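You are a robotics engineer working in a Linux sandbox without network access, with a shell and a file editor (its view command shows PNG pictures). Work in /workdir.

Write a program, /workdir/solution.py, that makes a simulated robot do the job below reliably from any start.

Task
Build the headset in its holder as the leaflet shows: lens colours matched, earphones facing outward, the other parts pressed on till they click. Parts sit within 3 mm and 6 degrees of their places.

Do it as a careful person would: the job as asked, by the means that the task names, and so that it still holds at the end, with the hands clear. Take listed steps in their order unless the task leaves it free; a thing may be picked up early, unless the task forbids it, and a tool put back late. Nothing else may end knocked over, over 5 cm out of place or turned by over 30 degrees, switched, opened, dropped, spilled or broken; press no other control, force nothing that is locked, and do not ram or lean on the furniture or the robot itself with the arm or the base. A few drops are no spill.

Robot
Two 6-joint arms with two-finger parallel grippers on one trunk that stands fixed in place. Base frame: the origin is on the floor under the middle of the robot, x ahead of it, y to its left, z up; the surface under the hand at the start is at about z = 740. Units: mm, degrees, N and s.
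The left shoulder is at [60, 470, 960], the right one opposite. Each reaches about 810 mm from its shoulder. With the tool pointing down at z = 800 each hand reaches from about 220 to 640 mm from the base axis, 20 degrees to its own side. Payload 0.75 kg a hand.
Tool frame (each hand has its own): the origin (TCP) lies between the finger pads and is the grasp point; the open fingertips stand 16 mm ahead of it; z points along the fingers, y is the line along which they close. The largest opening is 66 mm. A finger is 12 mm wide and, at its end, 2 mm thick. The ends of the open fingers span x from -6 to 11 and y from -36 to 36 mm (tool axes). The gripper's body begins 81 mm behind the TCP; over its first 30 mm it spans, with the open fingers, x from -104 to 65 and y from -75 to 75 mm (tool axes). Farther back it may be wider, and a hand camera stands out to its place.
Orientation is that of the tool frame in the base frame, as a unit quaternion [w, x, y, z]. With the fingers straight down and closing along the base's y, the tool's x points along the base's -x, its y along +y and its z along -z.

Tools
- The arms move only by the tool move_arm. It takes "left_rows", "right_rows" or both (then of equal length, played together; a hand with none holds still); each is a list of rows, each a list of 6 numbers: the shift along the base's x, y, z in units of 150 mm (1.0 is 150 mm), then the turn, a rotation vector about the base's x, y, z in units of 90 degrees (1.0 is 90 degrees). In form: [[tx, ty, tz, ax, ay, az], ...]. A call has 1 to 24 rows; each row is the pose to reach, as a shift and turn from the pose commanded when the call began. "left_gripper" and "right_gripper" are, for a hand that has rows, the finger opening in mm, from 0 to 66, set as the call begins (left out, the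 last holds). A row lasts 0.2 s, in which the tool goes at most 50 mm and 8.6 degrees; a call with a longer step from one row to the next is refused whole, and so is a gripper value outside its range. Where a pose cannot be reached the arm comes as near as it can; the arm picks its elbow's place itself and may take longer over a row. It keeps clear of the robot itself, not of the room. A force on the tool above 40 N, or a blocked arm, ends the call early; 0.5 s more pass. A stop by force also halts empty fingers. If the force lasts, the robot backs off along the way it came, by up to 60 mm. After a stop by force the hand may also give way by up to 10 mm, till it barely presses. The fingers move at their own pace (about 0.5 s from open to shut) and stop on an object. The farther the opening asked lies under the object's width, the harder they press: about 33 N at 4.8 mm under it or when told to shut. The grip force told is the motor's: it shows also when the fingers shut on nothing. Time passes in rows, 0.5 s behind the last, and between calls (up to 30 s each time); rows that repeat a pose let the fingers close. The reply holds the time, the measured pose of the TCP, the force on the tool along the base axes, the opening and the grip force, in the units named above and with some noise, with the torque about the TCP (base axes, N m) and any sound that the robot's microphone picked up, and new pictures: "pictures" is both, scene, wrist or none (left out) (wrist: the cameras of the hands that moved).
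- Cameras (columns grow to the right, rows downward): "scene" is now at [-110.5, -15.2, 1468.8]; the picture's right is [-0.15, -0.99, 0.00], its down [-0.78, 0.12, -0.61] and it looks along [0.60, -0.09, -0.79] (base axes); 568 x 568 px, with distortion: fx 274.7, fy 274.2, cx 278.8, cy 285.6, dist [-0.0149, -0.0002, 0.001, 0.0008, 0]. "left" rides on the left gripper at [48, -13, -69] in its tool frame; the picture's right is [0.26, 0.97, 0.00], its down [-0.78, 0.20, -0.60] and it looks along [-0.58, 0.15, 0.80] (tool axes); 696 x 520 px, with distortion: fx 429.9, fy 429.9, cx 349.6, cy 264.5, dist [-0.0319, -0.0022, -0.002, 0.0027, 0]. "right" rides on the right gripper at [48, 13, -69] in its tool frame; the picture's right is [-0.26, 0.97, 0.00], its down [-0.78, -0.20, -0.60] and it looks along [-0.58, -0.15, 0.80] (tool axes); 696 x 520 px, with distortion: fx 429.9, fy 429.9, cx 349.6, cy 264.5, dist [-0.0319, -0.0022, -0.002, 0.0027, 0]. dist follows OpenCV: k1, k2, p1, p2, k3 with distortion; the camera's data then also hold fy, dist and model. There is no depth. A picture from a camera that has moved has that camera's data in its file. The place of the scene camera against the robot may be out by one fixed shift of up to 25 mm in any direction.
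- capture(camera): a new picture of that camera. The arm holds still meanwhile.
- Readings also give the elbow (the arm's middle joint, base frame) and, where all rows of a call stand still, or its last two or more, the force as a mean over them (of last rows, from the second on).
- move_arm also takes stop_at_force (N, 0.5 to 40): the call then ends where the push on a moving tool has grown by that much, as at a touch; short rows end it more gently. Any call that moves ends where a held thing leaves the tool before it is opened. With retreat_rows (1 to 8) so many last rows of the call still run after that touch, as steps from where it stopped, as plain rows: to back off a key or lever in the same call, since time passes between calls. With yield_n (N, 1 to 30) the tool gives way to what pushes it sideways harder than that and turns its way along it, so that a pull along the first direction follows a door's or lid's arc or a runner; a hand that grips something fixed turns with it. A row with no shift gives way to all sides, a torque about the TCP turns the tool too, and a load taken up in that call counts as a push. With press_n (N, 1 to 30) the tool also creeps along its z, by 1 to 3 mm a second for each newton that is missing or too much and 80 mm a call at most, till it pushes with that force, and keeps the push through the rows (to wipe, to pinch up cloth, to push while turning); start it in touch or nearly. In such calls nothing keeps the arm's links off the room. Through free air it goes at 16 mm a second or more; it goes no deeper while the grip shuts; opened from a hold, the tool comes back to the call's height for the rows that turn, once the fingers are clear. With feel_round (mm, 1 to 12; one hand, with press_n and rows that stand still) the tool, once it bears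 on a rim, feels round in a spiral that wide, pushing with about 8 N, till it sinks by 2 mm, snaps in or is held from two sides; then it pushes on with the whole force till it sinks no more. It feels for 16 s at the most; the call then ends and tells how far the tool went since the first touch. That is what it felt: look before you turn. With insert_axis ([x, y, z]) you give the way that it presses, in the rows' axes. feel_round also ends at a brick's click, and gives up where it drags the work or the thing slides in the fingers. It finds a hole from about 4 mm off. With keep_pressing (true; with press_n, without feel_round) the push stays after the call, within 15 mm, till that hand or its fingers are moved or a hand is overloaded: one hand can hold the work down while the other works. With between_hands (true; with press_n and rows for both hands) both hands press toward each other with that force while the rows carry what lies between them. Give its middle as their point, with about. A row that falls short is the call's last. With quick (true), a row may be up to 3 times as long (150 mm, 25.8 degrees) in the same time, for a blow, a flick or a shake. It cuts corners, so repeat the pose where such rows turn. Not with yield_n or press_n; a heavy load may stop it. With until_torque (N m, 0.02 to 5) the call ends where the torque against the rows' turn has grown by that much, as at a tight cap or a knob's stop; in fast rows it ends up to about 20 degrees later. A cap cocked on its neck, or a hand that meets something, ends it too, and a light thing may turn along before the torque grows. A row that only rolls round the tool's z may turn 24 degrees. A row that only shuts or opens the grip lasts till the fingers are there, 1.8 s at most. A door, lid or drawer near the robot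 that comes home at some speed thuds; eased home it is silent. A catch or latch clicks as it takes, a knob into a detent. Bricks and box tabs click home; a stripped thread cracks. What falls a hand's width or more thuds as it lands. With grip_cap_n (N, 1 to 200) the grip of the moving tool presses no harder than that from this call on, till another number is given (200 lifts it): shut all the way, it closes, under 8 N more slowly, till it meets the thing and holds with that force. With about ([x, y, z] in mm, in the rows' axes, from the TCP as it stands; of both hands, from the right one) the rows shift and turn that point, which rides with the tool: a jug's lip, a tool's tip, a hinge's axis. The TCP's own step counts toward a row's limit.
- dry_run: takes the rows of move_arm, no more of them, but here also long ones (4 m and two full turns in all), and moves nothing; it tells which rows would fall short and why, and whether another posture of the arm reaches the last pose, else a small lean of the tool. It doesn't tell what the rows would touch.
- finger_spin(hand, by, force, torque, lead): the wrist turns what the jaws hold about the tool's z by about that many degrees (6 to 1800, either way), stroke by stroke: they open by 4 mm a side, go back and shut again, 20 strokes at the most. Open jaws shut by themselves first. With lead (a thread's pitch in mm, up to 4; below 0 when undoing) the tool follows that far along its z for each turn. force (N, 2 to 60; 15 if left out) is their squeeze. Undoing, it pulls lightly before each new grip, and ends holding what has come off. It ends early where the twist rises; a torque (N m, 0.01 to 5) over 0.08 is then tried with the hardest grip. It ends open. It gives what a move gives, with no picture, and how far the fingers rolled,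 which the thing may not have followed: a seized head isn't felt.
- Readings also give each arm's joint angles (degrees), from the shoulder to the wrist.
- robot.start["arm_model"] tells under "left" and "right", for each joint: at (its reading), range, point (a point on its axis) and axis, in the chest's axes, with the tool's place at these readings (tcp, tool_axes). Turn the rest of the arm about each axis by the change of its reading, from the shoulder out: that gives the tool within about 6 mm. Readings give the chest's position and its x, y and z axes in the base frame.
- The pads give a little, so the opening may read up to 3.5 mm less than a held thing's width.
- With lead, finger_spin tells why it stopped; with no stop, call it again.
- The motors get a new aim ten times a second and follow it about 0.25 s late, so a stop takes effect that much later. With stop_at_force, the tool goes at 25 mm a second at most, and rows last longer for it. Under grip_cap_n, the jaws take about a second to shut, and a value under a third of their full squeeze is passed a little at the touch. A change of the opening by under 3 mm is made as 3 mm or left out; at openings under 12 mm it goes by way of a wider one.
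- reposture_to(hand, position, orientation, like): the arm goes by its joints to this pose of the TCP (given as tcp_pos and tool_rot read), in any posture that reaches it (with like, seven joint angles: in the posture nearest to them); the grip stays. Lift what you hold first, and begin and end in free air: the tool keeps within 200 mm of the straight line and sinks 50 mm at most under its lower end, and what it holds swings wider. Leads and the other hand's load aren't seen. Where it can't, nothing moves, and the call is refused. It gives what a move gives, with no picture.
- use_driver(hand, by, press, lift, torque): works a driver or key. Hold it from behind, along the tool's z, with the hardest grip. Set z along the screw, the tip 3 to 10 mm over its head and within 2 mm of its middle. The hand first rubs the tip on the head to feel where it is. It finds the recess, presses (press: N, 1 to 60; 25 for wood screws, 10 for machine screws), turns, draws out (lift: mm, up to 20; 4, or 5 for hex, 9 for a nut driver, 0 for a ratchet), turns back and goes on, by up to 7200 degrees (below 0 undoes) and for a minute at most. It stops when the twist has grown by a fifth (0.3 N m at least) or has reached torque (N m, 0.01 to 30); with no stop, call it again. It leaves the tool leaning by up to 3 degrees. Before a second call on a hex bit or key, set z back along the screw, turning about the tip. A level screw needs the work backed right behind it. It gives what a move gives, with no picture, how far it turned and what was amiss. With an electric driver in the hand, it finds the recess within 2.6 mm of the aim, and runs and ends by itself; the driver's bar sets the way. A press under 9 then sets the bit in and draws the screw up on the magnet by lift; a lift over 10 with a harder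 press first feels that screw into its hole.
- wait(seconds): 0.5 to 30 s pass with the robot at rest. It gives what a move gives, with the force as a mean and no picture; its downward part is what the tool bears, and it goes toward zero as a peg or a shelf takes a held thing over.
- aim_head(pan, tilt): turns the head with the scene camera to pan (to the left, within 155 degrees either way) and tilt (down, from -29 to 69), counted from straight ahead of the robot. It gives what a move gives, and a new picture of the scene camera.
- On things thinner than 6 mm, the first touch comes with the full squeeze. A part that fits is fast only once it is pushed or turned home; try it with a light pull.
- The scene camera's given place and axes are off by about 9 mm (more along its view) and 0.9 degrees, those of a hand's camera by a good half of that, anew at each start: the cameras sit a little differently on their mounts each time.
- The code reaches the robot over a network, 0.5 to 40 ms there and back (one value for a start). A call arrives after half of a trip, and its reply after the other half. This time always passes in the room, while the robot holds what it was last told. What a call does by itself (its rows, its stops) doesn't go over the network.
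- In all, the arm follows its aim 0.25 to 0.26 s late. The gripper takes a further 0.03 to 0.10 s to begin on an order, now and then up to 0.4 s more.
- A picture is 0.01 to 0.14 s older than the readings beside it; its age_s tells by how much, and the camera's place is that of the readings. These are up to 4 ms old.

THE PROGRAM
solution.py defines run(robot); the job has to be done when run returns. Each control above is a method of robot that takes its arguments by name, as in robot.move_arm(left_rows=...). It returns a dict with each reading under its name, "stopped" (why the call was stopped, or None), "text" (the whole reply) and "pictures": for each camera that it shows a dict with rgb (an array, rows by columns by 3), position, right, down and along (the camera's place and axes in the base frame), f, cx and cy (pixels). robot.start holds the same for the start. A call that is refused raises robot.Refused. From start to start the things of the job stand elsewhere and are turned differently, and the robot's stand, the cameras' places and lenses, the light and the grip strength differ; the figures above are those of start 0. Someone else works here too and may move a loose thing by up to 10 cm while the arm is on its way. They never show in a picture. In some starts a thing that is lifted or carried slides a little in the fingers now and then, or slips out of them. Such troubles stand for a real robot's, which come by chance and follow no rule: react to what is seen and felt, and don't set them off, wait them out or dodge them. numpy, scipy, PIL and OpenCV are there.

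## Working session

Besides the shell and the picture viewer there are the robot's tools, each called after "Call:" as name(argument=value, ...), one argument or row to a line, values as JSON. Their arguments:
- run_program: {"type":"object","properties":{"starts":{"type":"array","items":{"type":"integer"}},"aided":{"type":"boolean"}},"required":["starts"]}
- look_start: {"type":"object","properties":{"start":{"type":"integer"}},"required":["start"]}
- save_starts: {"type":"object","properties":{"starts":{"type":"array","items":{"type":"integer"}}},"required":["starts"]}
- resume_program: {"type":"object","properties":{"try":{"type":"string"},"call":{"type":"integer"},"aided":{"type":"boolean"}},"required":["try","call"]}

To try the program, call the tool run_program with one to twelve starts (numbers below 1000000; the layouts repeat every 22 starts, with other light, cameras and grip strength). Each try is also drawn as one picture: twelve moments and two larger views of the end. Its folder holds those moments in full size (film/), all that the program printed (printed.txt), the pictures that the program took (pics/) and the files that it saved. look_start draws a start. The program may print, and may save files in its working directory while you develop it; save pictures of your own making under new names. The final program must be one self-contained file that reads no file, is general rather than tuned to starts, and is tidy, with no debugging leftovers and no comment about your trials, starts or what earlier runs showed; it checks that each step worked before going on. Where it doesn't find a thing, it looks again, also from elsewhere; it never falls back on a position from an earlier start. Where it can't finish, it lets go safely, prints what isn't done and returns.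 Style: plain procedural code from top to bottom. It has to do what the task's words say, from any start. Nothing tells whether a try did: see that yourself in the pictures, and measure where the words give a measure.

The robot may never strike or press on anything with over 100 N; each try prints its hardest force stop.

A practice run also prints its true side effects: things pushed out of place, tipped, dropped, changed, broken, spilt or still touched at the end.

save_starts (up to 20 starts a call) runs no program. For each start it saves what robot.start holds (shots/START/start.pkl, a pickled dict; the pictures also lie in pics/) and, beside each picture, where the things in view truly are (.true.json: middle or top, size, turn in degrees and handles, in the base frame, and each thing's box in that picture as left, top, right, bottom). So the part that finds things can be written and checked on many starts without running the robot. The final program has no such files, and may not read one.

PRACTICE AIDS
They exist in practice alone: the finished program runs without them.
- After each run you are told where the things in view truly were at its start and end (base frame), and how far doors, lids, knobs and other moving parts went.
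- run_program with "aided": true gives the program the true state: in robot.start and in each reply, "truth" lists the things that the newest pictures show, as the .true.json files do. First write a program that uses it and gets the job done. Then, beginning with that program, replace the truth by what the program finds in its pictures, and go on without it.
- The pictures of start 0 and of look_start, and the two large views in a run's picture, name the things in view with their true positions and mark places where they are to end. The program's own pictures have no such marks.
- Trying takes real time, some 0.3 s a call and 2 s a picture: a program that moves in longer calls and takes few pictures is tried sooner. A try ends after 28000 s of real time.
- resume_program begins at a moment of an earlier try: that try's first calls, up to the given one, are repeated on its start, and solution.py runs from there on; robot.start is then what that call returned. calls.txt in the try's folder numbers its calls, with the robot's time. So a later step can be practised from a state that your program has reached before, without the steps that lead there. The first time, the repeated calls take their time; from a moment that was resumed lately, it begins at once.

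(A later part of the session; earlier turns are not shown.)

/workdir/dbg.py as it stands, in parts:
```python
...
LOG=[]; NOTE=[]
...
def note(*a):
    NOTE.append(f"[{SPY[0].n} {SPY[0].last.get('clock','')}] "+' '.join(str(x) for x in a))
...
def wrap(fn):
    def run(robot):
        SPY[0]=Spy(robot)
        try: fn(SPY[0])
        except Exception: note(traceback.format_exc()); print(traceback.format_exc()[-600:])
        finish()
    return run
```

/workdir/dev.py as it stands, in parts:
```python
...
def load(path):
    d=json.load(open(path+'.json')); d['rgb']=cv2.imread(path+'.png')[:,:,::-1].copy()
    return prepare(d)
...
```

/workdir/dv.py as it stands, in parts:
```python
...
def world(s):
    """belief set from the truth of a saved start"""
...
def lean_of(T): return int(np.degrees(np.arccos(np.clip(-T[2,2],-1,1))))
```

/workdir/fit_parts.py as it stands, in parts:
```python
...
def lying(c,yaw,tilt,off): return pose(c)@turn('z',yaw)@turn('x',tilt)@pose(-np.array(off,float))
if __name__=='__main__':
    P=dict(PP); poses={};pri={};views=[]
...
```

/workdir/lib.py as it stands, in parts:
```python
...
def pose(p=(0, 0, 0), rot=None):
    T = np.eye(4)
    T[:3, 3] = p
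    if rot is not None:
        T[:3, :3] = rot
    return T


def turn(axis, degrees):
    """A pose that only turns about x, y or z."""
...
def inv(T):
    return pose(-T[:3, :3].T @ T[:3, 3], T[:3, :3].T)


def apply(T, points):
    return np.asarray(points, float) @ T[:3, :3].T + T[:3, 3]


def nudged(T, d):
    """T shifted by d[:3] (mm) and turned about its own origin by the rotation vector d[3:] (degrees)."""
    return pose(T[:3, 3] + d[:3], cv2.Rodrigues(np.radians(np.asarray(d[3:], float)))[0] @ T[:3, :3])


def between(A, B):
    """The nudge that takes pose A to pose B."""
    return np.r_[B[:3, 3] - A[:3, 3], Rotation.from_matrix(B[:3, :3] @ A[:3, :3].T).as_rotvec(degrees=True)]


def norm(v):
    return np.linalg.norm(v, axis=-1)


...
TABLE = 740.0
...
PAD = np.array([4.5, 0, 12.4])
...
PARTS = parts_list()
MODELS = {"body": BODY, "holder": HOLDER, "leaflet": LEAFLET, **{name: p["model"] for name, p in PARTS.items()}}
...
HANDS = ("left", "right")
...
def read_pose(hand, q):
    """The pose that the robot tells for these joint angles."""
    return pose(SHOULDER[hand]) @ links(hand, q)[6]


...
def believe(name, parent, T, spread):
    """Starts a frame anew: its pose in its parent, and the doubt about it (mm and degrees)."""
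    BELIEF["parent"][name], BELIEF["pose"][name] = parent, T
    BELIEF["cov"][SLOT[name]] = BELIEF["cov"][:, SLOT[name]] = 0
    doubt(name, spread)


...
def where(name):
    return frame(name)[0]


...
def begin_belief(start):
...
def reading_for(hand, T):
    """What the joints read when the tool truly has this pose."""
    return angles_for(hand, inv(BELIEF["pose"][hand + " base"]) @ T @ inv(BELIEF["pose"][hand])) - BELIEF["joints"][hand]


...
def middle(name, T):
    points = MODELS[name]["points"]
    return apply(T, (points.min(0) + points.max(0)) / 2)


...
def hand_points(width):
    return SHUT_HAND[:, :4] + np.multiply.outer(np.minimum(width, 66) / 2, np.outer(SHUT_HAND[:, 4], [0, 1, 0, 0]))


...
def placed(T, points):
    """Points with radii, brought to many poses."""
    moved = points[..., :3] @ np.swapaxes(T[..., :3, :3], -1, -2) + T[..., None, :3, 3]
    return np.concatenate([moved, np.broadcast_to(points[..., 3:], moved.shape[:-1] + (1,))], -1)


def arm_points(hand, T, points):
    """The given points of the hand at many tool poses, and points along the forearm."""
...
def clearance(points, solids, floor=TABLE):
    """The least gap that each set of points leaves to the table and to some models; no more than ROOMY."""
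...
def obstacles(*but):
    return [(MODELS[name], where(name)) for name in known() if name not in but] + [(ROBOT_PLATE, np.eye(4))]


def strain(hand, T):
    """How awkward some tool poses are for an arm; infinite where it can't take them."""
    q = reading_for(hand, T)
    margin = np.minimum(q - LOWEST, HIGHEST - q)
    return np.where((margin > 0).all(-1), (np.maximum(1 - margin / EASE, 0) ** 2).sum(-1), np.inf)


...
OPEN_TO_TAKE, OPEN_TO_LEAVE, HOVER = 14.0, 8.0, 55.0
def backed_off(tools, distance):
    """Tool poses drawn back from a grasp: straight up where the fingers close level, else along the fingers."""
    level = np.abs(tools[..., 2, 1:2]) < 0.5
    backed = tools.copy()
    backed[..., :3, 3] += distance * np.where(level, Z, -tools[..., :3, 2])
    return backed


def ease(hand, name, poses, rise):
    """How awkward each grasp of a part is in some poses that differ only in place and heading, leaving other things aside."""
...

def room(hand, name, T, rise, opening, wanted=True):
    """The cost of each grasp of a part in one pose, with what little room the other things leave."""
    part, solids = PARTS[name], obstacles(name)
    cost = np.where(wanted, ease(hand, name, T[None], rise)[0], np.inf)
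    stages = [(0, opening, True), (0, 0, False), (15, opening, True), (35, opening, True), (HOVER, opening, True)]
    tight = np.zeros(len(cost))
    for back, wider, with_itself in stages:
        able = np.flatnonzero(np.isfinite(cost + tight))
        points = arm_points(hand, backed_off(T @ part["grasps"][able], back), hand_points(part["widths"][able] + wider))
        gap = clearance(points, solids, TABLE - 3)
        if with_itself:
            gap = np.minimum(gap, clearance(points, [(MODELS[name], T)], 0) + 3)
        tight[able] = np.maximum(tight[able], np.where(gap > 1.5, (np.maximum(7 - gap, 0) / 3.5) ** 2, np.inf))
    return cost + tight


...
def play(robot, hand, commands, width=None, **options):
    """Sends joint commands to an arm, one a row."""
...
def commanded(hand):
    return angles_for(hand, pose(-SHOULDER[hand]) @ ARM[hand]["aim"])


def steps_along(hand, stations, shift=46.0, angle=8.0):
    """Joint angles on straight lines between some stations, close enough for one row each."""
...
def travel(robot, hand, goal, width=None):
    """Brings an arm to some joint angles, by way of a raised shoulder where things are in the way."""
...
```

```bash
cd /workdir; python3 - <<'E'
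p='/workdir/src/6plan.py'; s=open(p).read()
a=s.index("def room(")
s=s[:a]+'''def room(hand, name, T, solids, rise=HOVER, opening=OPEN_TO_TAKE):
    """The cost of each grasp of a part in one pose, with what little room some solids leave."""
    part = PARTS[name]
    cost = ease(hand, name, T[None], rise)[0]
    tight = np.zeros(len(cost))
    for back, wider in ((0, opening), (0, 0), (15, opening), (35, opening), (HOVER, opening)):
        able = np.flatnonzero(np.isfinite(cost + tight))
        points = arm_points(hand, backed_off(T @ part["grasps"][able], back), hand_points(part["widths"][able] + wider))
        gap = clearance(points, solids, TABLE - 3)
        if wider:
            gap = np.minimum(gap, clearance(points, [(MODELS[name], T)], 0) + 3)
        tight[able] = np.maximum(tight[able], np.where(gap > 1.5, (np.maximum(7 - gap, 0) / 3.5) ** 2, np.inf))
    return cost + tight


def obstacles_by_then(name):
    """What will be in the way when it is a part's turn."""
    earlier = list(PARTS)[:list(PARTS).index(name)]
    return obstacles(name, *earlier) + [(MODELS[built], where("body") @ PARTS[built]["goal"]) for built in earlier]


def free_poses(name, rest, solids):
    """Poses on the bare table, amid where the parts lay, in which a part may be set down; and how crowded it is there."""
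    places = np.stack(np.meshgrid(np.arange(290, 640, 30), np.arange(-420, 400, 30), [TABLE]), -1).reshape(-1, 3)
    places = places[(np.c_[places[:, :2], np.ones(len(places))] @ BARE["planes"].T).max(1) < 0]
    rest = pose(-middle(name, rest) * [1, 1, 0]) @ rest
    yaws = [0] if PARTS[name]["round"] and abs(rest[2, 2]) > 0.99 else range(0, 360, 15)
    poses = np.array([pose(place) for place in places])[:, None] @ np.array([turn("z", yaw) @ rest for yaw in yaws])
    outline_points = placed(poses, np.c_[MODELS[name]["points"][::1 + len(MODELS[name]["points"]) // 40]].dot(np.eye(3, 4)))
    free = clearance(outline_points, solids, 0) > 11
    crowded = sum(clearance(np.c_[places + 8 * Z, np.full(len(places), radius)][:, None], solids, 0) < 0 for radius in (30, 50, 75))
    return poses[free], np.broadcast_to(0.4 * crowded[:, None], free.shape)[free]


def next_move(name, early=False):
    """The first move of the easiest way to bring a part to its place, if need be with stops on the table (early: with one at least).
    Gives the way's cost, the hand, the grasp's index, and the frame and pose to leave the part in."""
    part, twins = PARTS[name], PARTS[name]["twins"]
    now, then = obstacles(name), obstacles_by_then(name)
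    takes = np.array([room(hand, name, where(name), now) for hand in HANDS])
    fits = 1.5 * np.array([room(hand, name, where("body") @ part["goal"], then, part["depth"] + 25, OPEN_TO_LEAVE) for hand in HANDS])
    poses, risks, costs = [part["goal"][None]], [[0]], [fits[None]]
    for rest, risk in part["rests"] if early or (takes + fits[:, twins].min(1)).min() > EASY else ():
        some, crowded = free_poses(name, rest, now + then) if np.isfinite(risk) else ((), ())
        if len(some):
            poses.append(some)
            risks.append(risk + crowded)
            costs.append(np.stack([ease(hand, name, some, HOVER) for hand in HANDS], 1))
    poses, risks, costs = np.concatenate(poses), np.concatenate(risks), np.concatenate(costs).astype(np.float32)
    checked = {0}
    while True:
        onward = np.r_[0, np.full(len(poses) - 1, np.inf)].astype(np.float32)
        for _ in range(3):
            holding = (costs + onward[:, None, None]).min(0)[:, twins].min(1)
            onward[1:] = risks[1:] + (costs[1:] + holding).min((1, 2))
        way, taking = [], takes
        while len(way) < 5 and (not way or way[-1][-1]):
            leaving = costs + np.r_[np.inf if early and not way else 0, onward[1:]].astype(np.float32)[:, None, None]
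            total = taking[:, None] + leaving.min(0)[:, twins]
            h, k, index = np.unravel_index(total.argmin(), total.shape)
            way.append((total.min(), h, k, index, leaving[:, h, twins[k, index]].argmin()))
            taking = costs[way[-1][-1]]
        cost, h, k, index, stop = way[0]
        unchecked = {move[-1] for move in way} - checked
        if not unchecked or not np.isfinite(cost):
            return cost, HANDS[h], index, None if stop else "body", poses[stop] @ turn("z", 360 * k / len(twins))
        for stop in unchecked:
            costs[stop] = [room(hand, name, poses[stop], now + then) for hand in HANDS]
            alike = norm(poses[:, :3, 3] - poses[stop, :3, 3]) < 10
            risks[alike] += 0.2 * (np.arange(len(poses)) != stop)[alike]
        checked |= unchecked


def gets_walled_in(name):
    """Whether a part is much harder to take once the parts before it are built in than it is now."""
    later, now = (min(room(hand, name, where(name), solids).min() for hand in HANDS) for solids in (obstacles_by_then(name), obstacles(name)))
    return later > now + 3


EASY = 6.0
BARE = {}
'''
open(p,'w').write(s)
E
cat > t_plan.py <<'E'
from dv import *
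import sys
def do(n,early=False):
    o=n.replace('lens ','').replace('strap ','')[:11]+':'
    for k in range(4):
        cost,hand,i,par,T=next_move(n,early)
        if not np.isfinite(cost):
            o+=' FAIL@'+str(middle(n,where(n))[:2].round())
            if not early: believe(n,'body',PARTS[n]['goal'],[0]*6)
            break
        a=lean_of(where(n)@PARTS[n]['grasps'][i]); believe(n,par,T,[0]*6); b=lean_of(where(n)@PARTS[n]['grasps'][i])
        o+=f" {hand[0]}{cost:.0f}({a},{b})"+('' if par else '>')
        if par or early: break
    return o if '>' in o or 'FAIL' in o or cost>4.5 else ''
for s in map(int,sys.argv[1:]):
    miss=world(s); out=[]; t0=time.time()
    for j,n in enumerate(PARTS):
        if n in miss: believe(n,'body',PARTS[n]['goal'],[0]*6); continue
        for m in list(PARTS)[j+1:]:
            if m not in miss and where(m)[0,3]>where('body')[0,3]-30 and gets_walled_in(m): out.append('EARLY '+do(m,True))
        out.append(do(n))
    print(s,where('body')[:2,3],f'{time.time()-t0:.0f}s','miss',len(miss),' | '.join(o for o in out if o),flush=True)
E
cat > build.py <<'E'
import glob,sys,os
src='\n\n'.join(open(f).read() for f in sorted(glob.glob('/workdir/src/[0-9]*.py')))
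if open('/workdir/lib.py').read()!=src:
    open(f'/workdir/lib{os.getpid()}.tmp','w').write(src); os.replace(f'/workdir/lib{os.getpid()}.tmp','/workdir/lib.py')
if __name__=='__main__' and len(sys.argv)>1:
    open('/workdir/solution.py','w').write(src+''.join('\n\n'+open(f).read() for f in sys.argv[1:] if f!='final'))
E
export OMP_NUM_THREADS=1; timeout 550 python3 t_plan.py 0 1 2 3 4 5 6 7 8 9 10 > v/a.txt 2>&1 & timeout 550 python3 t_plan.py 11 12 13 14 15 16 17 18 19 20 21 > v/b.txt 2>&1; wait; cat v/a.txt v/b.txt
```

```text
0 [ 447. -115.] 32s miss 0 nose guard: r11(37,37)> r5(45,45)> r1(0,0)
1 [547.  85.] 7s miss 0 nose guard: FAIL@[649. 144.] | left earpho: r3(7,7)> l1(14,14) | right earph: l5(0,0)> r3(45,45) | head band: r5(16,16)> l3(7,90)
2 [ 497. -115.] 4s miss 0 nose guard: r6(45,45)> r1(0,0) | face cushio: l2(7,7)> r0(7,7)
3 [497. -65.] 13s miss 0 nose guard: r10(22,22)> l5(45,44)> r1(0,0) | orange barr: l5(45,45) | blue ring: FAIL@[615. -41.] | face cushio: l4(0,0)> r2(14,14) | left earpho: r6(14,14)> l1(29,29)
4 [597.  35.] 13s miss 0 nose guard: r10(37,52)> l5(37,37) | blue ring: l5(45,45) | orange ring: r5(45,45) | left arm: r11(90,2)> l5(39,52) | left earpho: r4(0,0)> l2(30,30) | right earph: l5(7,7)> r3(45,45) | head band: r8(37,37)> l3(7,90) | dial: r8(37,37)> l4(45,45)
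5 [497.  35.] 6s miss 0 nose guard: r8(45,45)> l1(7,7)
6 [547.  35.] 5s miss 0 nose guard: l7(37,52)> l3(22,22) | left arm: l6(60,60) | dial: r5(45,45)
7 [497.  35.] 7s miss 0 nose guard: l9(0,0)> l6(37,52)> l1(7,7) | face cushio: l6(22,22)> l3(22,22)
8 [497.  35.] 11s miss 0 nose guard: r9(22,22)> l6(45,44)> l1(7,7) | left earpho: r3(0,0)> l1(7,7)
9 [497.  35.] 12s miss 0 nose guard: r8(0,0)> r6(45,45)> l1(7,7) | orange ring: l7(45,45) | left earpho: r3(22,22)> l1(7,7)
10 [ 497. -115.] 14s miss 0 nose guard: l7(45,44)> r1(0,0) | orange barr: l3(30,30)> r0(0,0) | face cushio: l2(7,7)> r0(7,7)
11 [ 547. -115.] 6s miss 0 nose guard: r10(0,0)> r5(45,44)> r1(0,0) | blue barrel: l3(0,0)> r1(14,14) | face cushio: l5(0,0)> r3(22,22)
12 [547.  35.] 6s miss 0 nose guard: l10(0,0)> l7(45,45)> l3(22,22) | left arm: l6(60,60) | head band: r6(23,23)> l3(7,90) | dial: l5(45,45)
13 [497. -65.] 6s miss 0 nose guard: r9(0,0)> r6(45,45)> r1(0,0)
14 [547. -15.] 12s miss 0 nose guard: l11(0,0)> l8(45,44)> r3(22,22) | left arm: r11(67,24)> l4(2,90)
15 [547. -15.] 9s miss 0 nose guard: r10(45,45)> r3(22,22) | face cushio: l5(7,7)> r3(22,22) | left arm: r11(67,24)> l4(2,90) | left earpho: r4(14,14)> l2(29,29) | dial: FAIL@[659. -86.]
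16 [497.  35.] 6s miss 0 nose guard: r6(45,45)> l1(7,7) | left earpho: r3(14,14)> l1(7,7)
17 [497. -65.] 5s miss 0 nose guard: l6(45,45)> r1(7,7)
18 [497.  85.] 4s miss 0 nose guard: FAIL@[625.  72.] | dial: r5(52,52)
19 [497. -15.] 8s miss 0 nose guard: r7(37,52)> r2(7,7) | blue ring: FAIL@[607.  -2.] | left earpho: r3(0,0)> l1(14,14) | right earph: l3(0,0)> r1(14,14)
20 [547. -15.] 35s miss 0 nose guard: l8(45,45)> r3(22,22) | left arm: r11(67,24)> l4(2,90) | right earph: l3(0,0)> r1(22,22) | head band: r13(30,30)> r3(7,90)
21 [497. -65.] 7s miss 0 nose guard: l6(45,44)> r1(7,7)
```

```bash
cd /workdir; cat > t_hard.py <<'E'
from dv import *
O=np.array([turn('z',a)@turn('y',180-l)@turn('z',r) for a in range(0,360,10) for l in range(5,70,5) for r in range(0,360,10)])
for s,n,z,w in ((1,'nose guard',8,30),(18,'nose guard',8,30),(3,'blue lens ring',7,60),(19,'blue lens ring',7,60),(15,'strap dial',8,46)):
    world(s); c=middle(n,where(n)); c[2]=740+z; print(s,n,c,where('body')[:2,3],'yaw',np.degrees(np.arctan2(where(n)[1,0],where(n)[0,0])).round())
    for h in HANDS:
        T=pose(c)@O@pose(-PAD); st=strain(h,T); T=T[np.isfinite(st)]; st=st[np.isfinite(st)]
        if not len(T): continue
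        g=clearance(arm_points(h,T,hand_points(w)),obstacles(n),737)
        tilt=np.degrees(np.arcsin(np.abs(T[:,2,1])))
        for lo,hi in ((0,3),(3,12),(12,22),(22,35),(35,90)):
            m=np.flatnonzero((tilt>=lo)&(tilt<hi))
            if len(m):
                k=m[np.argmax(g[m]-st[m]*.3)]; good=m[g[m]>2]
                P=arm_points(h,T[k],hand_points(w)); gg=clearance(P[:,None],obstacles(n),737); j=gg.argmin()
                print('  ',h,lo,len(good),'gap',g[k].round(1),'lean',lean_of(T[k]),'q',reading_for(h,T[k]).round(),'closing az',sorted(set((np.degrees(np.arctan2(T[good,1,1],T[good,0,1]))%180/10).round().astype(int).tolist())),'pt',apply(inv(T[k]),P[j,:3]).round(),(P[j,:3]-where('body')[:3,3]).round())
E
OMP_NUM_THREADS=1 python3 t_hard.py; python3 -c "
import pickle
d=pickle.load(open('/workdir/shots/0/start.pkl','rb'))
print([j['range'] for j in d['arm_model']['right']['joints']] if 'joints' in d['arm_model']['right'] else d['arm_model']['right'])"
```

```text
1 nose guard [649. 144. 748.] [547.  85.] yaw 149.0
   left 0 0 gap -2.9 lean 45 q [ 19.  66.  49.  50.  45. -81.] closing az [] pt [ 18. -38. -39.] [50. 89. 34.]
   left 3 0 gap 0.9 lean 25 q [  31.   65.   44.   -6.   47. -146.] closing az [] pt [-23.  22. -50.] [51. 45. 56.]
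   left 12 0 gap 1.8 lean 25 q [  28.   65.   43.    7.   48. -146.] closing az [] pt [ -1. -16.  15.] [96. 72. -1.]
   left 22 0 gap 0.5 lean 29 q [  24.   66.   43.   23.   49. -138.] closing az [] pt [ -0. -16.  15.] [92. 67. -3.]
   left 35 0 gap -2.0 lean 40 q [  20.   66.   47.   42.   47. -143.] closing az [] pt [ 10. -16.  15.] [98. 69. -5.]
18 nose guard [625.  72. 748.] [497.  85.] yaw 126.0
   left 0 0 gap -0.5 lean 40 q [ 30.  65.  48.  34.  36. -53.] closing az [] pt [  45.  -13. -100.] [65. 70. 68.]
   left 3 0 gap -0.7 lean 34 q [ 32.  65.  46.  17.  36. -49.] closing az [] pt [ 22. -69. -86.] [26. 18. 66.]
   left 12 0 gap 0.7 lean 29 q [ 34.  66.  43.   5.  41. 141.] closing az [] pt [-16.  69. -86.] [24. 10. 67.]
   left 22 0 gap 0.7 lean 29 q [  35.   66.   43.    4.   41. -138.] closing az [] pt [ -0. -16.  15.] [123.  -0.  -2.]
   left 35 0 gap -1.9 lean 40 q [  30.   64.   51.   35.   34. -154.] closing az [] pt [ -0. -16.  15.] [121.  -5.  -5.]
3 blue lens ring [615. -41. 747.] [497. -65.] yaw 24.0
   right 0 0 gap -14.3 lean 45 q [ 32.  65.  50.  42.  30. -59.] closing az [] pt [ 30.  54. -50.] [40. -2. 33.]
   right 3 0 gap -15.0 lean 45 q [ 32.  65.  53.  45.  28. 108.] closing az [] pt [-23. -56. -63.] [ 35. -19.  34.]
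   right 12 0 gap -13.1 lean 34 q [  40.   66.   45.  -10.   35. -124.] closing az [] pt [ -93.   13. -107.] [-27.   1.  57.]
   right 22 0 gap -8.9 lean 34 q [  38.   66.   46.    3.   34. -134.] closing az [] pt [-16.  69. -86.] [ 52. -69.  50.]
   right 35 0 gap -12.1 lean 40 q [  33.   66.   47.   31.   34. -158.] closing az [] pt [-0. 31. 15.] [112.   2. -15.]
19 blue lens ring [607.  -2. 747.] [497. -15.] yaw -111.0
   left 0 0 gap -21.0 lean 50 q [ 38.  66.  53.  39.  14. 134.] closing az [] pt [-23.  54. -50.] [26. 28. 26.]
   left 3 0 gap -18.3 lean 50 q [ 38.  66.  53.  39.  14. 144.] closing az [] pt [-20.  53. -39.] [35. 14. 29.]
   left 12 0 gap -18.4 lean 50 q [ 38.  66.  53.  39.  14. 154.] closing az [] pt [ -93.   13. -107.] [-20.  97.  17.]
   left 22 0 gap -24.9 lean 50 q [ 38.  66.  51.  35.  16. -71.] closing az [] pt [ 22. -69. -86.] [ 2. 62. 32.]
   left 35 0 gap -17.1 lean 50 q [  39.   66.   53.   37.   14. -154.] closing az [] pt [-16. -34. -86.] [40. 85. 40.]
   right 0 0 gap -24.5 lean 50 q [ 38.  65.  55.  42.  14. 131.] closing az [] pt [ -65.  -13. -118.] [  7. -89.  38.]
   right 3 0 gap -21.9 lean 50 q [ 38.  65.  55.  42.  14. 121.] closing az [] pt [-23. -56. -63.] [ 20. -17.  27.]
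   right 12 0 gap -20.7 lean 45 q [ 40.  66.  50.  -1.  19. 151.] closing az [] pt [ -2. -54. -50.] [30.  4. 28.]
   right 22 0 gap -23.0 lean 45 q [ 40.  66.  50.  -1.  19. 141.] closing az [] pt [-16. -69. -86.] [ -1. -29.  34.]
   right 35 0 gap -23.1 lean 50 q [37. 66. 53. 39. 15. 24.] closing az [] pt [ 22. -52. -86.] [ 40. -72.  28.]
15 strap dial [659. -86. 748.] [547. -15.] yaw -75.0
   right 0 0 gap -12.5 lean 45 q [ 28.  66.  50.  38.  26. 129.] closing az [] pt [-16. -69. -86.] [  5. -91.  63.]
   right 3 0 gap -6.9 lean 40 q [  33.   66.   48.   -5.   26. -163.] closing az [] pt [-23. -30. -50.] [ 46. -70.  41.]
   right 12 0 gap -5.4 lean 40 q [  31.   66.   48.   13.   27. -168.] closing az [] pt [   0.    0. -200.] [   4. -159.  168.]
   right 22 0 gap -5.3 lean 40 q [  31.   66.   48.   12.   27. -158.] closing az [] pt [ -93.  -13. -107.] [-32. -97.  57.]
   right 35 0 gap -6.8 lean 40 q [  31.   66.   47.   12.   28. -127.] closing az [] pt [-0. 24. 15.] [102. -84. -10.]
{'at': [21.95, 4.9, 0.0, 86.44, 0.1, 89.83, 21.78], 'range': [[-175.0, 175.0], [-104.0, 70.0], [0.0, 0.0], [2.0, 178.0], [-175.0, 175.0], [-105.0, 126.0], [-175.0, 175.0]], 'point': [[60.0, -470.0, -48.0], [60.0, -470.0, 0.0], [60.0, -470.0, 0.0], [138.8, -438.2, 293.8], [324.3, -363.5, 289.1], [417.0, -326.1, 286.8], [414.9, -326.8, 182.1]], 'axis': [[0.0, 0.0, 1.0], [-0.3738, 0.9275, 0.0], [0.0, 0.0, 0.0], [-0.3738, 0.9275, 0.0], [0.9272, 0.3737, -0.0233], [-0.3738, 0.9275, 0.0017], [-0.0196, -0.0061, -0.9998]], 'slides': [False, False, False, False, False, False, False], 'tcp': [413.1, -327.3, 87.1], 'tool_axes': [[-0.9998, -0.0021, 0.0188], [-0.0022, 1.0, -0.006], [-0.0188, -0.0061, -0.9998]]}
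```

```bash
cd /workdir
cat > e2.py <<'E'
def main(robot):
    begin_belief(robot.start)
    for h in HANDS:
        q=ARM[h]['q']; play(robot,h,steps_along(h,[commanded(h),q-12*np.eye(6)[1],PARKED]))
    h='right'
    T=pose([480,-100,1000])@turn('z',40)@turn('y',165); q0=reading_for(h,T); travel(robot,h,q0,30); note(q0)
    c0=commanded(h); rng=np.random.default_rng(1)
    def step(tag,cs,**k):
        play(robot,h,cs,**k); LOG.append((tag,cs,ARM[h]['q']))
    for j in (0,1,2,4):
        c=commanded(h)
        for a in np.arange(1,13)*.05+.0: step('j%d'%j,[c+(a+(0.6 if j==0 else 0))*np.eye(6)[j]*np.sign(q0-PARKED)[j]])
    for mode in ('same','vary','vary4','slow'):
        for k in range(8):
            G=nudged(T,np.r_[rng.normal(size=3)*(mode!='same'),0,0,0]); qt=reading_for(h,G)
            off=np.array([1.5,-2.5,1.5,2,2,2])*(mode!='vary4')+np.array([0,-3.5,1.5,0,2,0])*(mode=='vary4')
            c=qt-sag(h,qt); play(robot,h,[c+off+np.sign(off)*FRICTION])
            n=8 if mode=='slow' else 2
            LOG.append(('target',qt)); step(mode,[c+off*(1-i/n)-np.sign(off)*FRICTION for i in range(1,n+1)]+[c-np.sign(off)*FRICTION]*2)
run=wrap(main)
E
python3 build.py dbg.py e2.py
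```

```text
(no output)
```

Call:
run_program(
  starts=[0,2],
  aided=true,
)

```text
start 0: the program ran to its end; ended at 120 s after 115 calls; force stops 0; side effects: none; picture: runs/009_start0/film.png
truly, at the start (base frame, mm): earphone middle [572.0, -159.0, 758.0], turned 63.0 degrees; earphone middle [314.0, -343.0, 758.0], turned 162.0 degrees; nose guard middle [361.0, -223.0, 747.0], turned 111.0 degrees; blue lens barrel middle [518.0, 152.0, 753.0], turned 31.0 degrees; orange lens barrel middle [330.0, -45.0, 753.0], turned 179.0 degrees; blue lens ring middle [381.0, 231.0, 745.0], turned -108.0 degrees; orange lens ring middle [238.0, -53.0, 745.0], turned -36.0 degrees; face cushion middle [372.0, 78.0, 759.0], turned -161.0 degrees; strap arm middle [367.0, -293.0, 808.0], turned 0.0 degrees; strap arm middle [427.0, -293.0, 808.0], turned 0.0 degrees; head band middle [545.0, -463.0, 761.0], turned -12.0 degrees; strap dial middle [523.0, -277.0, 747.0], turned -167.0 degrees; headset body middle [447.0, -115.0, 777.0], turned -90.0 degrees; leaflet middle [757.0, -48.0, 873.0], turned -97.0 degrees
truly, at the end (base frame, mm): earphone middle [572.0, -159.0, 758.0], turned 63.0 degrees; earphone middle [314.0, -343.0, 758.0], turned 162.0 degrees; nose guard middle [361.0, -223.0, 747.0], turned 111.0 degrees; blue lens barrel middle [518.0, 152.0, 753.0], turned 31.0 degrees; orange lens barrel middle [330.0, -45.0, 753.0], turned 179.0 degrees; blue lens ring middle [381.0, 231.0, 745.0], turned -108.0 degrees; orange lens ring middle [238.0, -53.0, 745.0], turned -36.0 degrees; face cushion middle [372.0, 78.0, 759.0], turned -161.0 degrees; strap arm middle [367.0, -293.0, 808.0], turned 0.0 degrees; strap arm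 middle [427.0, -293.0, 808.0], turned 0.0 degrees; head band middle [545.0, -463.0, 761.0], turned -12.0 degrees; strap dial middle [523.0, -277.0, 747.0], turned -167.0 degrees; headset body middle [447.0, -115.0, 777.0], turned -90.0 degrees; leaflet middle [757.0, -48.0, 873.0], turned -97.0 degrees

start 2: the program ran to its end; ended at 122 s after 115 calls; force stops 0; side effects: none; picture: runs/009_start2/film.png
truly, at the start (base frame, mm): earphone middle [448.0, -373.0, 758.0], turned 10.0 degrees; earphone middle [337.0, -417.0, 758.0], turned -110.0 degrees; nose guard middle [394.0, -74.0, 747.0], turned -19.0 degrees; blue lens barrel middle [364.0, -5.0, 753.0], turned -45.0 degrees; orange lens barrel middle [290.0, 25.0, 753.0], turned -110.0 degrees; blue lens ring middle [381.0, -135.0, 745.0], turned -68.0 degrees; orange lens ring middle [293.0, -44.0, 745.0], turned -86.0 degrees; face cushion middle [595.0, 156.0, 759.0], turned 32.0 degrees; strap arm middle [417.0, -293.0, 808.0], turned 0.0 degrees; strap arm middle [477.0, -293.0, 808.0], turned 0.0 degrees; head band middle [534.0, -424.0, 761.0], turned 98.0 degrees; strap dial middle [311.0, -270.0, 747.0], turned 61.0 degrees; headset body middle [497.0, -115.0, 777.0], turned -90.0 degrees; leaflet middle [765.0, -249.0, 873.0], turned -74.0 degrees
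truly, at the end (base frame, mm): earphone middle [448.0, -373.0, 758.0], turned 10.0 degrees; earphone middle [337.0, -417.0, 758.0], turned -110.0 degrees; nose guard middle [394.0, -74.0, 747.0], turned -19.0 degrees; blue lens barrel middle [364.0, -5.0, 753.0], turned -45.0 degrees; orange lens barrel middle [290.0, 25.0, 753.0], turned -110.0 degrees; blue lens ring middle [381.0, -135.0, 745.0], turned -68.0 degrees; orange lens ring middle [293.0, -44.0, 745.0], turned -86.0 degrees; face cushion middle [595.0, 156.0, 759.0], turned 32.0 degrees; strap arm middle [417.0, -293.0, 808.0], turned 0.0 degrees; strap arm middle [477.0, -293.0, 808.0], turned 0.0 degrees; head band middle [534.0, -424.0, 761.0], turned 98.0 degrees; strap dial middle [311.0, -270.0, 747.0], turned 61.0 degrees; headset body middle [497.0, -115.0, 777.0], turned -90.0 degrees; leaflet middle [765.0, -249.0, 873.0], turned -74.0 degrees
```

```bash
cd /workdir; cat > an2.py <<'E'
from dv import *
import sys
for s in (0,2):
    L=pickle.load(open(f'runs/009_start{s}/log.pkl','rb'))
    print('start',s)
    if s==0:
      for j in '0124':
        sw=[e for e in L if e[0]=='j'+j]
        for a,b in zip(sw,sw[1:]): print(j,(b[1][0]-a[1][0])[int(j)].round(2),b[2]-a[2])
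    for mode in ('same','vary','vary4','slow'):
        E=[]
        for e in L:
            if e[0]=='target': qt=e[1]
            if e[0]==mode: E.append(np.r_[e[2]-qt,between(read_pose('right',qt),read_pose('right',e[2]))[:3]])
        E=np.array(E); print(mode,E.mean(0),'sd',E[1:].std(0))
E
OMP_NUM_THREADS=1 python3 an2.py
```

```text
start 0
0 0.05 [ 0.05  0.29 -0.64 -0.01  0.36  0.02]
0 0.05 [ 0.01  0.01 -0.02  0.   -0.01  0.01]
0 0.05 [ 0.21 -0.03 -0.    0.02  0.    0.15]
0 0.05 [ 0.01  0.01 -0.02  0.   -0.01  0.01]
0 0.05 [ 0.1   0.19 -0.13 -0.03  0.02  0.17]
0 0.05 [ 0.01 -0.01 -0.01  0.19 -0.03 -0.08]
0 0.05 [-0.    0.01 -0.01  0.03 -0.13  0.  ]
0 0.05 [ 0.02 -0.01  0.02 -0.02  0.17  0.01]
0 0.05 [ 0.11 -0.01 -0.09 -0.05  0.17  0.06]
0 0.05 [ 0.14  0.04 -0.13 -0.06  0.02 -0.04]
0 0.05 [ 0.01  0.05 -0.08  0.    0.04  0.  ]
1 0.05 [ 0.02  0.01 -0.03  0.   -0.01  0.01]
1 0.05 [ 0.01  0.01 -0.    0.   -0.01  0.  ]
1 0.05 [ 0.06  0.04  0.02 -0.04 -0.19 -0.04]
1 0.05 [ 0.01 -0.05  0.02  0.   -0.22  0.06]
1 0.05 [-0.01  0.02 -0.    0.02  0.02 -0.  ]
1 0.05 [-0.   -0.01  0.2  -0.02 -0.23  0.  ]
1 0.05 [0.   0.02 0.01 0.02 0.03 0.  ]
1 0.05 [ 0.01  0.37  0.01 -0.01  0.52 -0.03]
1 0.05 [ 0.01  0.01 -0.11  0.    0.09  0.  ]
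1 0.05 [ 0.    0.06 -0.02  0.02 -0.01  0.  ]
1 0.05 [ 0.01  0.06 -0.12  0.01 -0.13  0.01]
2 -0.05 [ 0.01  0.01  0.01 -0.01 -0.01 -0.07]
2 -0.05 [ 0.01  0.01 -0.01  0.   -0.01  0.  ]
2 -0.05 [ 0.01 -0.   -0.02 -0.03  0.18  0.01]
2 -0.05 [ 0.01  0.06 -0.18 -0.02  0.1   0.01]
2 -0.05 [ 0.    0.02 -0.05 -0.    0.01  0.  ]
2 -0.05 [ 0.    0.02 -0.06  0.01  0.03 -0.05]
2 -0.05 [-0.01  0.03 -0.21  0.03  0.12 -0.  ]
2 -0.05 [ 0.   -0.01  0.01  0.   -0.05  0.  ]
2 -0.05 [ 0.    0.16 -0.23 -0.02 -0.02  0.  ]
2 -0.05 [ 0.    0.03 -0.07  0.    0.02  0.  ]
2 -0.05 [ 0.01  0.   -0.02 -0.09 -0.49  0.12]
4 -0.05 [ 0.02  0.    0.01 -0.05  0.    0.02]
4 -0.05 [0.01 0.   0.01 0.   0.   0.  ]
4 -0.05 [ 0.   -0.02  0.05 -0.   -0.04  0.  ]
4 -0.05 [0.01 0.   0.01 0.   0.   0.  ]
4 -0.05 [0.   0.01 0.   0.02 0.03 0.  ]
4 -0.05 [ 0.01  0.01  0.01  0.   -0.01  0.01]
4 -0.05 [0.01 0.   0.01 0.   0.   0.  ]
4 -0.05 [-0.01 -0.   -0.02 -0.01  0.22  0.01]
4 -0.05 [ 0.01 -0.02  0.01 -0.02 -0.03 -0.02]
4 -0.05 [ 0.    0.01 -0.02  0.   -0.01  0.  ]
4 -0.05 [ 0.01 -0.02  0.02 -0.18 -0.39  0.02]
same [-0.11 -0.08  0.37 -0.06 -0.16 -0.17  0.35 -1.45 -1.29] sd [0.07 0.35 0.55 0.05 0.35 0.14 1.05 1.14 0.88]
vary [-0.11 -0.14  0.32 -0.05 -0.09 -0.13  0.16 -1.46 -0.55] sd [0.08 0.2  0.4  0.11 0.31 0.13 0.83 0.42 0.77]
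vary4 [-0.09 -0.29  0.76  0.08 -0.48 -0.25 -0.4  -1.15 -1.48] sd [0.1  0.12 0.2  0.03 0.13 0.1  0.8  0.56 0.61]
slow [ 0.01 -0.06  0.24 -0.1  -0.08 -0.12 -0.22 -0.57 -0.76] sd [0.06 0.1  0.17 0.13 0.17 0.09 0.45 0.43 0.74]
start 2
same [-0.12  0.11  0.09 -0.13 -0.05 -0.01  1.02 -1.2  -1.59] sd [0.09 0.27 0.48 0.09 0.25 0.16 0.93 0.81 1.05]
vary [-0.14 -0.2   0.46 -0.09 -0.07 -0.04  0.06 -2.14 -0.79] sd [0.09 0.17 0.33 0.12 0.25 0.08 0.59 1.09 0.4 ]
vary4 [ 0.   -0.23  0.63 -0.13 -0.34  0.12 -0.51 -1.02 -1.27] sd [0.1  0.2  0.38 0.08 0.25 0.11 0.69 0.86 0.43]
slow [-0.01 -0.07  0.12 -0.12 -0.13  0.06  0.33 -0.42  0.03] sd [0.09 0.18 0.26 0.14 0.19 0.2  0.91 0.39 1.27]
```

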